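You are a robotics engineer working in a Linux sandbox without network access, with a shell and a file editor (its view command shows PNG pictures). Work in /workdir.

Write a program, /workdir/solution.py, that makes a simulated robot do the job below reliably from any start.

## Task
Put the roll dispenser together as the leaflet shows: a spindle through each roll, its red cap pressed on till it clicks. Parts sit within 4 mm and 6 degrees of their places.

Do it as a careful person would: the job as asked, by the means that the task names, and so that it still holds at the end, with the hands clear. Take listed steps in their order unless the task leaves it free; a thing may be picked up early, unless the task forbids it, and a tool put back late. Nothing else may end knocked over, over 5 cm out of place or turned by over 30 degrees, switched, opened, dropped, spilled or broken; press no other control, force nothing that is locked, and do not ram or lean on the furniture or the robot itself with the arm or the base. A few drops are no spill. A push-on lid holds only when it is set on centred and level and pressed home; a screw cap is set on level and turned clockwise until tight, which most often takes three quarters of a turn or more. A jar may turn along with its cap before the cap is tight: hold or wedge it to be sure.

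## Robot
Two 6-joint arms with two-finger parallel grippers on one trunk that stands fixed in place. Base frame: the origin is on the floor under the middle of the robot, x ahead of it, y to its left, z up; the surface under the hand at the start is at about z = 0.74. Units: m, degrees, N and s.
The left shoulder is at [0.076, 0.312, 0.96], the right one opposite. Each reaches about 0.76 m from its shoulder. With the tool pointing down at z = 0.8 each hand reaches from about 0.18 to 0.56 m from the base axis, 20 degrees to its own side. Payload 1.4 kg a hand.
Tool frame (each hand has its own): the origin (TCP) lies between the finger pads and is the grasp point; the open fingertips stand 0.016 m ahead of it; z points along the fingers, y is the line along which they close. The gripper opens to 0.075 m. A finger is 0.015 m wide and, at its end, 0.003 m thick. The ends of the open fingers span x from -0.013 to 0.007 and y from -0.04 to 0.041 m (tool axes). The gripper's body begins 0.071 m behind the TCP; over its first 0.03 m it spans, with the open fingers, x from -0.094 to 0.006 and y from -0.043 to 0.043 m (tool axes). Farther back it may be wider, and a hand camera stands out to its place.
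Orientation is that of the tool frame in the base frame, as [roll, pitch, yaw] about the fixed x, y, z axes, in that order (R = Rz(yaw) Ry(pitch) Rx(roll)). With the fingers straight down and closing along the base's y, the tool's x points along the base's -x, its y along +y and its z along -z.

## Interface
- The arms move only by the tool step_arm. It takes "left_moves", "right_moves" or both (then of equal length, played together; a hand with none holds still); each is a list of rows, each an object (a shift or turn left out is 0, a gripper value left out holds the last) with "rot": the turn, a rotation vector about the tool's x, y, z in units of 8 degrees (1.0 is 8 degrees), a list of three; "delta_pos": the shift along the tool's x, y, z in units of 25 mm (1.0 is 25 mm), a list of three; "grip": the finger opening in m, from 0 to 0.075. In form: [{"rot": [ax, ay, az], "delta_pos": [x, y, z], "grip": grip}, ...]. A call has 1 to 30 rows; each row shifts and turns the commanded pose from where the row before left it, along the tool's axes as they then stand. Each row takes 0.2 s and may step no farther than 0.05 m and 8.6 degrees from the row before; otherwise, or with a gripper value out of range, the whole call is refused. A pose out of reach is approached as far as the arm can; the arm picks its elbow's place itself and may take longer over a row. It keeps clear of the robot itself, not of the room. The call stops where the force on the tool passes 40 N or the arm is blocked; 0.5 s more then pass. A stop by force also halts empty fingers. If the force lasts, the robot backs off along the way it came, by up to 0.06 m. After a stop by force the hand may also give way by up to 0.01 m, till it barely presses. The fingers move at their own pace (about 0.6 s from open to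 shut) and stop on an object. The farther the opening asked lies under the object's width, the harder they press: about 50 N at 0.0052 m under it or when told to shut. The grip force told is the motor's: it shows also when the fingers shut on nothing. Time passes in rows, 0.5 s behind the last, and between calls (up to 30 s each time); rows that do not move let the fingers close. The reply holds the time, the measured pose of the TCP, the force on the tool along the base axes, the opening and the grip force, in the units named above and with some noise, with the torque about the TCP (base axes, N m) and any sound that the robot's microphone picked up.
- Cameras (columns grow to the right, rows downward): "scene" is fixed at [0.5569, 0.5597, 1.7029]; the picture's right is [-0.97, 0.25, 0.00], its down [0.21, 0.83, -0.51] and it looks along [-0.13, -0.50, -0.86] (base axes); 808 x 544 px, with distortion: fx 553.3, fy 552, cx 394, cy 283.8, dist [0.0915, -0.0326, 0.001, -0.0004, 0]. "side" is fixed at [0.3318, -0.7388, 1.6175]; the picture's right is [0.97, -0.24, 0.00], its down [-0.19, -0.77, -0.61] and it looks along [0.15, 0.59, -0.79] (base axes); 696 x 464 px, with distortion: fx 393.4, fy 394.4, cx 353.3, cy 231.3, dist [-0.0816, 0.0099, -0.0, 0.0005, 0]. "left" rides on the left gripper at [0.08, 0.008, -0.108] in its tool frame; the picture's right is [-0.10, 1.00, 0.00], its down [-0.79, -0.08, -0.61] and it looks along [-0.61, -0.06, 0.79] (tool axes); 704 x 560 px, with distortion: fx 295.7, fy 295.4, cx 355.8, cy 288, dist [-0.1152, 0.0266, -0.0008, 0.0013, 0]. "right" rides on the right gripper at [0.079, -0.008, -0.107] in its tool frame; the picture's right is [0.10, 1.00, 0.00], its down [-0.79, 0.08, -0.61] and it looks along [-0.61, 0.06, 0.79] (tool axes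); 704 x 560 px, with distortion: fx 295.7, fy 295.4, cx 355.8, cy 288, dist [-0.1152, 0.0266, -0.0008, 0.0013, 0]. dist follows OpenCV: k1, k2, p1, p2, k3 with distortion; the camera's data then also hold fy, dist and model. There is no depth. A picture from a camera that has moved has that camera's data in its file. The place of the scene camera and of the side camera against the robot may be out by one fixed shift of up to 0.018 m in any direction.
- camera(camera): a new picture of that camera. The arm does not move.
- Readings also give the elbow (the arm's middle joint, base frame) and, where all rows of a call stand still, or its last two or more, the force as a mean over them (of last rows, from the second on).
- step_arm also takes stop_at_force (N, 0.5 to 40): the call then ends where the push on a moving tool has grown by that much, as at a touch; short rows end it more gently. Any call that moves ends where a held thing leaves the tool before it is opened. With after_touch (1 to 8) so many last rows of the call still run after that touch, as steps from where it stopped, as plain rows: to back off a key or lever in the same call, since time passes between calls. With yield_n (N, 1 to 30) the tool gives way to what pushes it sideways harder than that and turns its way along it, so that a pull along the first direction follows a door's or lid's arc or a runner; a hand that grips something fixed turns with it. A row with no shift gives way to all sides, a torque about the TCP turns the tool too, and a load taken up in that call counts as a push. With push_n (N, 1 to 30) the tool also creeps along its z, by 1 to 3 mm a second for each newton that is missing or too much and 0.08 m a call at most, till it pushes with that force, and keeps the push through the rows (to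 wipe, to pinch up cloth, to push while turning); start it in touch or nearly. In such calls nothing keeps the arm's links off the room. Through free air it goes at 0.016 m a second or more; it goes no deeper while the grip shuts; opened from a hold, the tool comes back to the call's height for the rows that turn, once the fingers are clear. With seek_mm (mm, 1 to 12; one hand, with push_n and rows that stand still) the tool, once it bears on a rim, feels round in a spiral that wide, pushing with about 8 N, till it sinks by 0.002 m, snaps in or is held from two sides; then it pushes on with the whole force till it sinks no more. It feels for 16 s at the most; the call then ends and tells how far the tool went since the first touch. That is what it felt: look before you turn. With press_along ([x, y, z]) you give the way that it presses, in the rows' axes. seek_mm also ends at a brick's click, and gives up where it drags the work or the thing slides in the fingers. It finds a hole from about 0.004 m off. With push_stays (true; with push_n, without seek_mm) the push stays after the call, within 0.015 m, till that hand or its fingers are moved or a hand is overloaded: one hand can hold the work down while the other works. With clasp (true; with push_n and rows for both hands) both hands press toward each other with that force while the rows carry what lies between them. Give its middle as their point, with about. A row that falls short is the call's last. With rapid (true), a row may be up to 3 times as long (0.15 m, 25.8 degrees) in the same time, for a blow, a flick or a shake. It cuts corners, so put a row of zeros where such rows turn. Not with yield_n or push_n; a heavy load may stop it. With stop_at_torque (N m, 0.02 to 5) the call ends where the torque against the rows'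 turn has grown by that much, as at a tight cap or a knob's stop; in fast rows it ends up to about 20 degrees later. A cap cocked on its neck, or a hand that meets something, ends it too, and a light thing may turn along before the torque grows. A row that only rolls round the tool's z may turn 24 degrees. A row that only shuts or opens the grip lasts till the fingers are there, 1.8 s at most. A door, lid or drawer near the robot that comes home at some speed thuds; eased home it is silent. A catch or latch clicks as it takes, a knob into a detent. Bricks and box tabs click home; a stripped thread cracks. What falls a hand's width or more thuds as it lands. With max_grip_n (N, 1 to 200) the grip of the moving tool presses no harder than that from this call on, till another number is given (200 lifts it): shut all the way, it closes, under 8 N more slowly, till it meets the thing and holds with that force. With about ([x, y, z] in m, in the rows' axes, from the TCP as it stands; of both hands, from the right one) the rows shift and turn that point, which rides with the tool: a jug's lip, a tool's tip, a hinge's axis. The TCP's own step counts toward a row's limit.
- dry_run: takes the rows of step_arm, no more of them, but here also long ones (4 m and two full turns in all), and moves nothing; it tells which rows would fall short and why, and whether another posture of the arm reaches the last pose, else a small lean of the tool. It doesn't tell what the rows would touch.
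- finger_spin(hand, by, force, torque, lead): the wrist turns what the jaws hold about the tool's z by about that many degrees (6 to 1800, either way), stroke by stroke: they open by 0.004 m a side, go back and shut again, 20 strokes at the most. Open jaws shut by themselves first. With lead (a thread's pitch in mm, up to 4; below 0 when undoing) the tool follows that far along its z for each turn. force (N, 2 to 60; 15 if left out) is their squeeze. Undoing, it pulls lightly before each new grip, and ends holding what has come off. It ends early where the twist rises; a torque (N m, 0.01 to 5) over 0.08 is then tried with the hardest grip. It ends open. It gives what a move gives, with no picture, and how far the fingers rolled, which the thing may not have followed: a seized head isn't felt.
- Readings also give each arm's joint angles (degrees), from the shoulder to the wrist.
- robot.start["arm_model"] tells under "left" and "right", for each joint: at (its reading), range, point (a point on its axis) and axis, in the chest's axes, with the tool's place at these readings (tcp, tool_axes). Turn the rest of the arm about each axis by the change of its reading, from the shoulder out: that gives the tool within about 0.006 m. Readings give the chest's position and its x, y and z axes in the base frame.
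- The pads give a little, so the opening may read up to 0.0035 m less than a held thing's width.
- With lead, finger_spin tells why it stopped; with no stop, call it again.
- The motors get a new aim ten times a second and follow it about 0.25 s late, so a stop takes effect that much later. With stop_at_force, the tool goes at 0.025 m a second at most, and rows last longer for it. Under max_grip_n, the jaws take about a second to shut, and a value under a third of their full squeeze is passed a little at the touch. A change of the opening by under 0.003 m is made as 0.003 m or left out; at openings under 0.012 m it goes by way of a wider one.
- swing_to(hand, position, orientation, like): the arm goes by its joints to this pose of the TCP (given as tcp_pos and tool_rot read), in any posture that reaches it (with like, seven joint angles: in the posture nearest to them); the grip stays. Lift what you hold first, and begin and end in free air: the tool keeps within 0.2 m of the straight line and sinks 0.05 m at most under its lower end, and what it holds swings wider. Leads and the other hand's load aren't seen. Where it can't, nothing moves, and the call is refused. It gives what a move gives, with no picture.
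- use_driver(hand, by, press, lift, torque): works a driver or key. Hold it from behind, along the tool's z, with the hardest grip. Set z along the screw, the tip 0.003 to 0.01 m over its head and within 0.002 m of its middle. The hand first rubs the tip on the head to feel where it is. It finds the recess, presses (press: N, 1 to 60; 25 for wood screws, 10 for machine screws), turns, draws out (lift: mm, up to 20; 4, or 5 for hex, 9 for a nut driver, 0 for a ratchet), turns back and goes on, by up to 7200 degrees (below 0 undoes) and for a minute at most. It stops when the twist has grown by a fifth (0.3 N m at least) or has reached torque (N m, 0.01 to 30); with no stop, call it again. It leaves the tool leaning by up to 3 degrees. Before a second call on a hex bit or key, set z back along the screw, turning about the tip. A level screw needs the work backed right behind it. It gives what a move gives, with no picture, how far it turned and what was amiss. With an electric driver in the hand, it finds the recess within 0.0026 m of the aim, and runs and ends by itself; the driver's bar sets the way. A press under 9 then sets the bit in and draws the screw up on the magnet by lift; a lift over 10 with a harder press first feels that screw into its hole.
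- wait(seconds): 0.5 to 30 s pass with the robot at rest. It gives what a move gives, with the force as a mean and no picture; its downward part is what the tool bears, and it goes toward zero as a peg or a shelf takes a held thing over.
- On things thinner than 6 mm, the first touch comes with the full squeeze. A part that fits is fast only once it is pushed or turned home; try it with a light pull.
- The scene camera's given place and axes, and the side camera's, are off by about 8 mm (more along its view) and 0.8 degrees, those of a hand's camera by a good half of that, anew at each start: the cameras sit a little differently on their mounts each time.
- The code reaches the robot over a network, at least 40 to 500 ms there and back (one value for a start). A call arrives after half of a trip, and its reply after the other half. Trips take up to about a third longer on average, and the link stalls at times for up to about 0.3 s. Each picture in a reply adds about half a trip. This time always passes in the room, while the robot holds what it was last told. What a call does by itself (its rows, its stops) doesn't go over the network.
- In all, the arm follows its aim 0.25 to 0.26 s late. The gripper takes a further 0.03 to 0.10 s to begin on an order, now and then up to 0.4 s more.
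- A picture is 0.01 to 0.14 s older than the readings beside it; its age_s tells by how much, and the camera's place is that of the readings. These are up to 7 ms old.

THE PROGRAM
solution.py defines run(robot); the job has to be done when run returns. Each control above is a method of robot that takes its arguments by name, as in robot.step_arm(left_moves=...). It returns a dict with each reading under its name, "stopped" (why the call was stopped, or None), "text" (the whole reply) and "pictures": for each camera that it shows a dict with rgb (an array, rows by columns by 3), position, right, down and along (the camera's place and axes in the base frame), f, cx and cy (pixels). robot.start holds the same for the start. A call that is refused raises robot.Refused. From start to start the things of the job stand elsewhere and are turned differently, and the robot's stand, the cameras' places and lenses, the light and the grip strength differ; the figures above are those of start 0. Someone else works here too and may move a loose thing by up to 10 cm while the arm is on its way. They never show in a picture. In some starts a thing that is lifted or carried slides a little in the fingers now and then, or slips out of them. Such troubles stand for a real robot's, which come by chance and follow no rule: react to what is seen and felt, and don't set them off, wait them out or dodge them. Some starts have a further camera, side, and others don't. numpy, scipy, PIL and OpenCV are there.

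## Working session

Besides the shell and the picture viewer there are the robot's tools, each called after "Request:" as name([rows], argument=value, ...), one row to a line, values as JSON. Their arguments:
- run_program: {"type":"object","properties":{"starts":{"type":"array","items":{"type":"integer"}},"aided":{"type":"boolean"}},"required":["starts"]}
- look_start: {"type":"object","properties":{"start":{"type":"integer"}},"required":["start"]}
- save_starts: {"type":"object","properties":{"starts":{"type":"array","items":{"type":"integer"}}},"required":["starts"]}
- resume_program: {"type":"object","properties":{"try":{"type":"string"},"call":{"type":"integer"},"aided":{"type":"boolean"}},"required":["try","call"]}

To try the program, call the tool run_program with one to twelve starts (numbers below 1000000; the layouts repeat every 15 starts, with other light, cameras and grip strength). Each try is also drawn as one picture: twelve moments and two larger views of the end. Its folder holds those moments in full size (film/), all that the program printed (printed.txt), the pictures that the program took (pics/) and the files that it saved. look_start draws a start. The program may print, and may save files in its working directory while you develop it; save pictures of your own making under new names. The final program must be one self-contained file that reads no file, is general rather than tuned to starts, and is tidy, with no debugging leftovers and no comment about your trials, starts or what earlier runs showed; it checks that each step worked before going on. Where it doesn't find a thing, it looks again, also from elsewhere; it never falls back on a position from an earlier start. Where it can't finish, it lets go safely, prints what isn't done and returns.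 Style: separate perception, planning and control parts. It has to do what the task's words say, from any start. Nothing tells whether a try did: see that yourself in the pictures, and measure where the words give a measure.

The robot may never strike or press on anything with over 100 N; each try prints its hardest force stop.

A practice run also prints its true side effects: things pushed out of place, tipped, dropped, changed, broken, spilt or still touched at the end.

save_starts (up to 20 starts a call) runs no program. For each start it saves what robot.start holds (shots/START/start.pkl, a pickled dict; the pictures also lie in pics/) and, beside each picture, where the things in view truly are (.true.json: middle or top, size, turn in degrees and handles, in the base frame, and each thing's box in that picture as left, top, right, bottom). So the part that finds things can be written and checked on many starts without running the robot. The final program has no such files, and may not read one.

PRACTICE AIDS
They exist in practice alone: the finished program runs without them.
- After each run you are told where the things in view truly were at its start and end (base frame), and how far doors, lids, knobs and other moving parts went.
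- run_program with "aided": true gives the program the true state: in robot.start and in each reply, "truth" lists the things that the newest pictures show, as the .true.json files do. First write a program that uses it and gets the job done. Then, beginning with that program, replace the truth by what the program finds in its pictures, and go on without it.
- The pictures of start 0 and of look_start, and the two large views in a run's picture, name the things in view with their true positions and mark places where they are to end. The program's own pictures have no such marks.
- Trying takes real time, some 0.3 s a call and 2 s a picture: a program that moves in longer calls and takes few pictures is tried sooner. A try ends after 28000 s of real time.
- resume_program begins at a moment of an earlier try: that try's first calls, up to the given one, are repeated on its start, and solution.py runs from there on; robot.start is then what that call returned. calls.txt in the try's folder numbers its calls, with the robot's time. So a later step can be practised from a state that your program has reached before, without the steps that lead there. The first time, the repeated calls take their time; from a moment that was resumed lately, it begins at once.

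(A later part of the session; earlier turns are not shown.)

View /workdir/v/m1233.png

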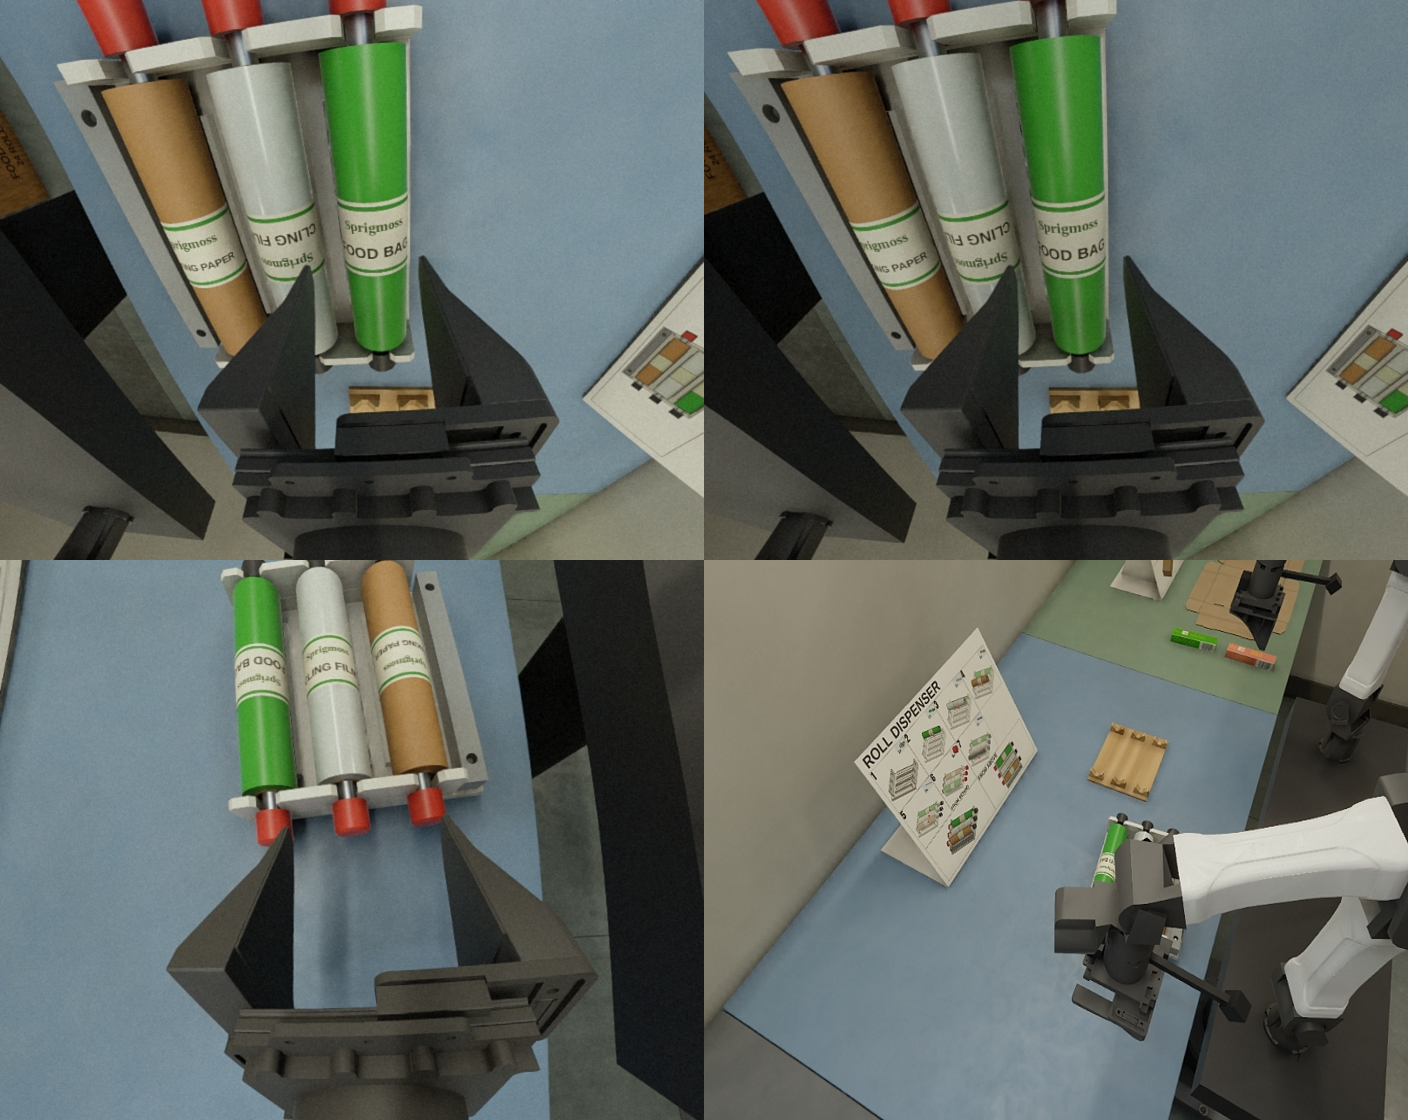

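View /workdir/v/ends053.png

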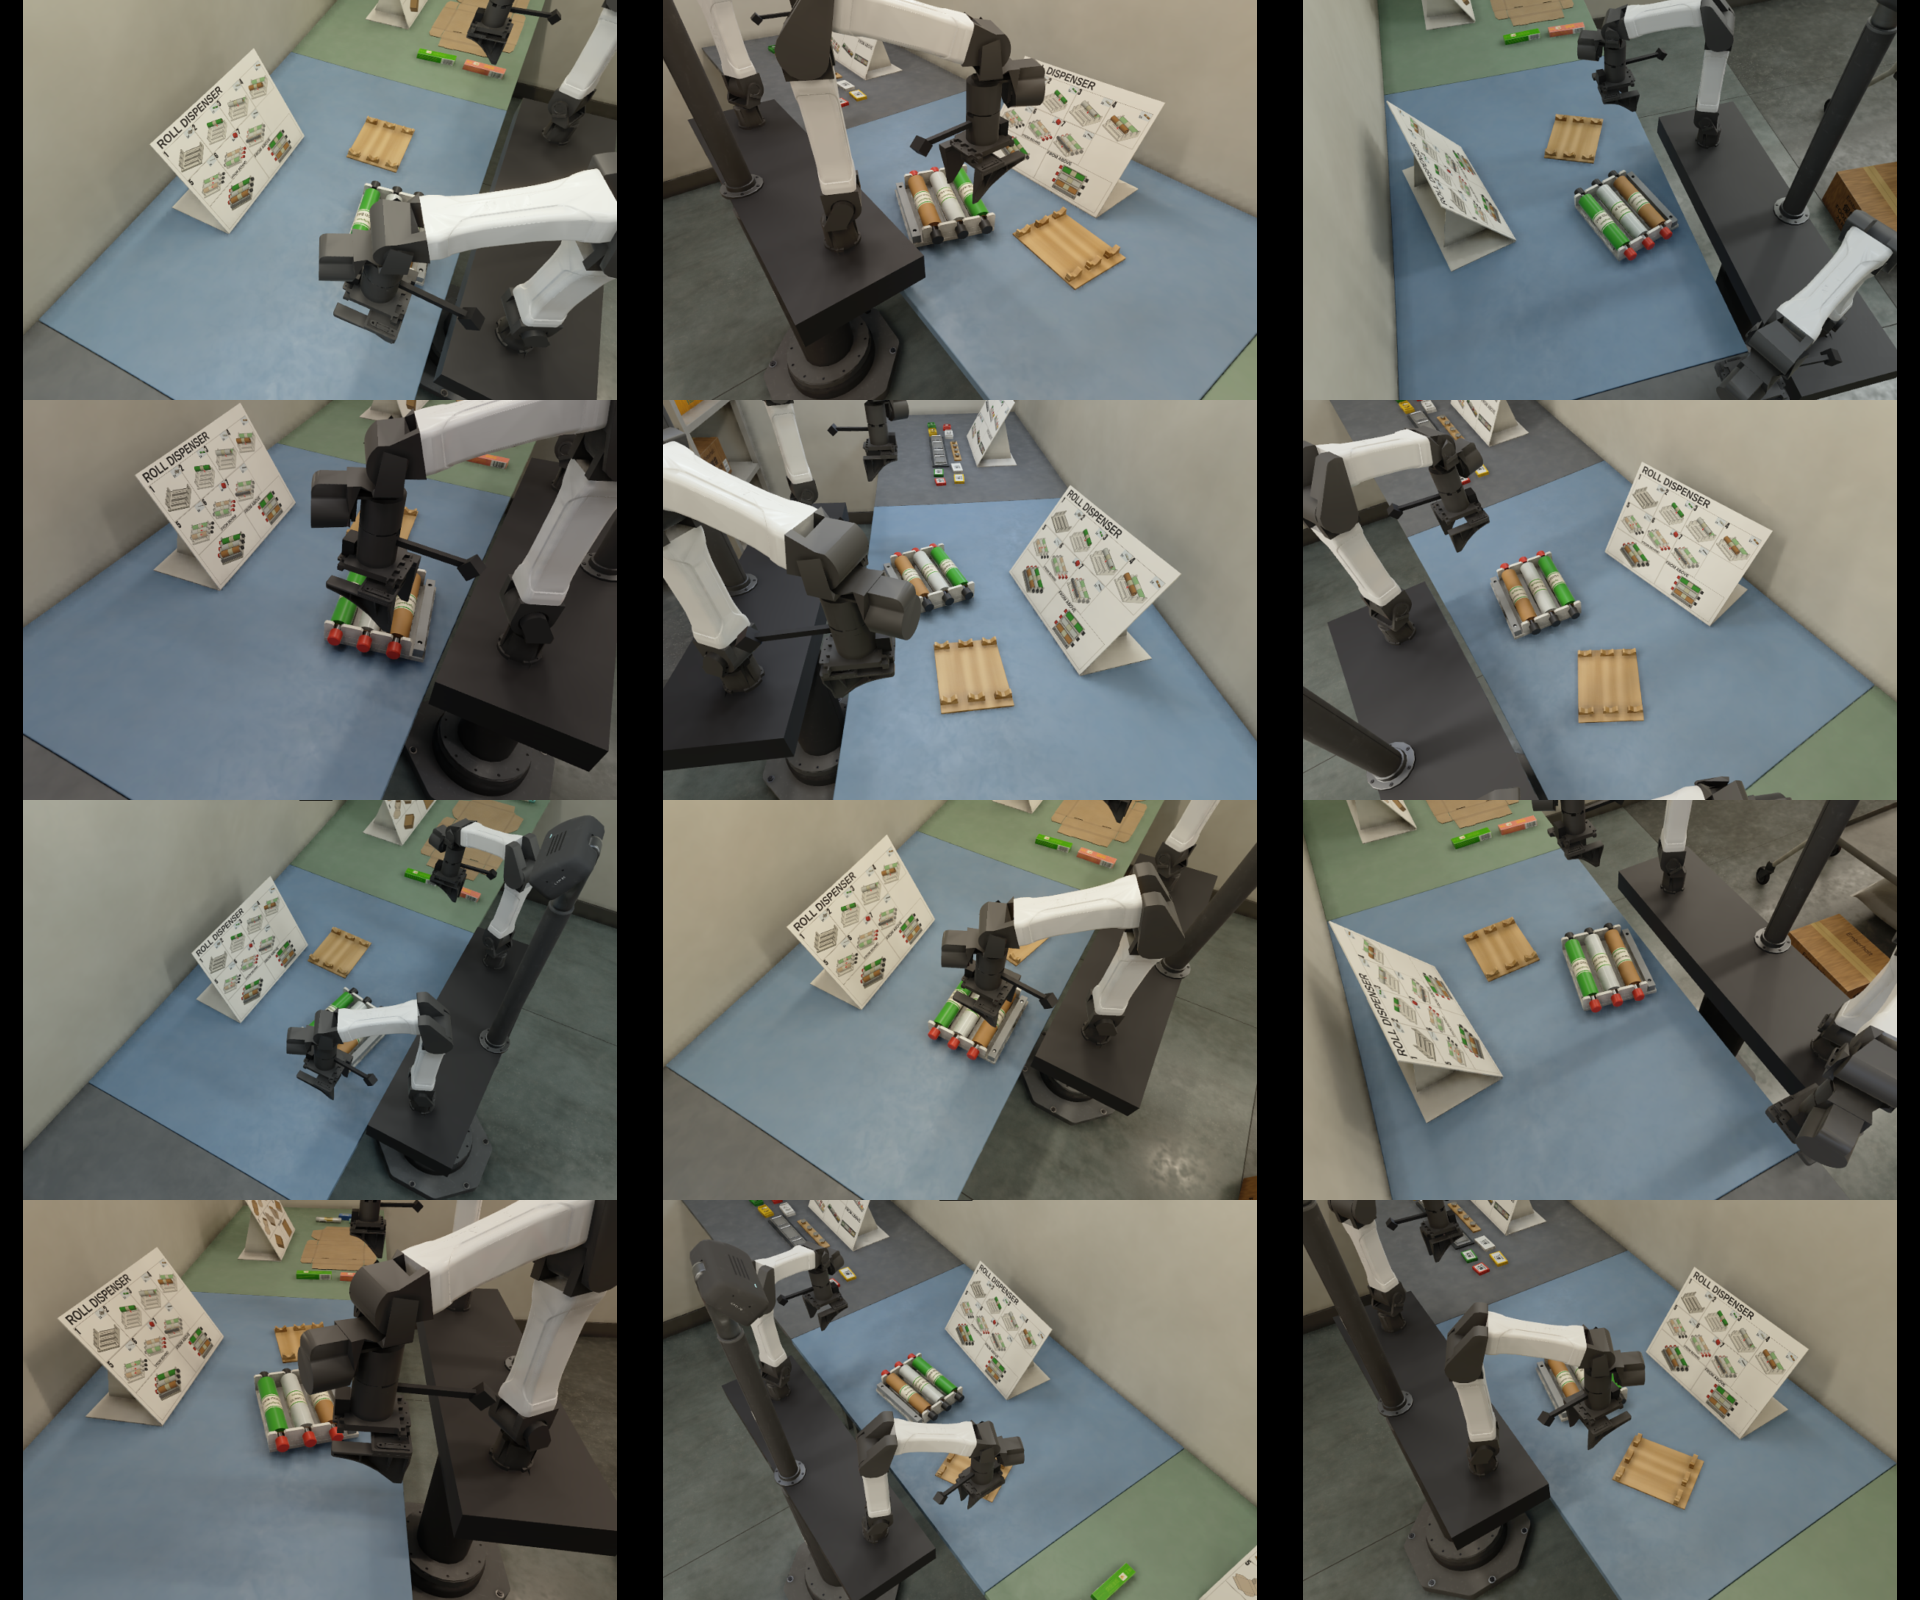

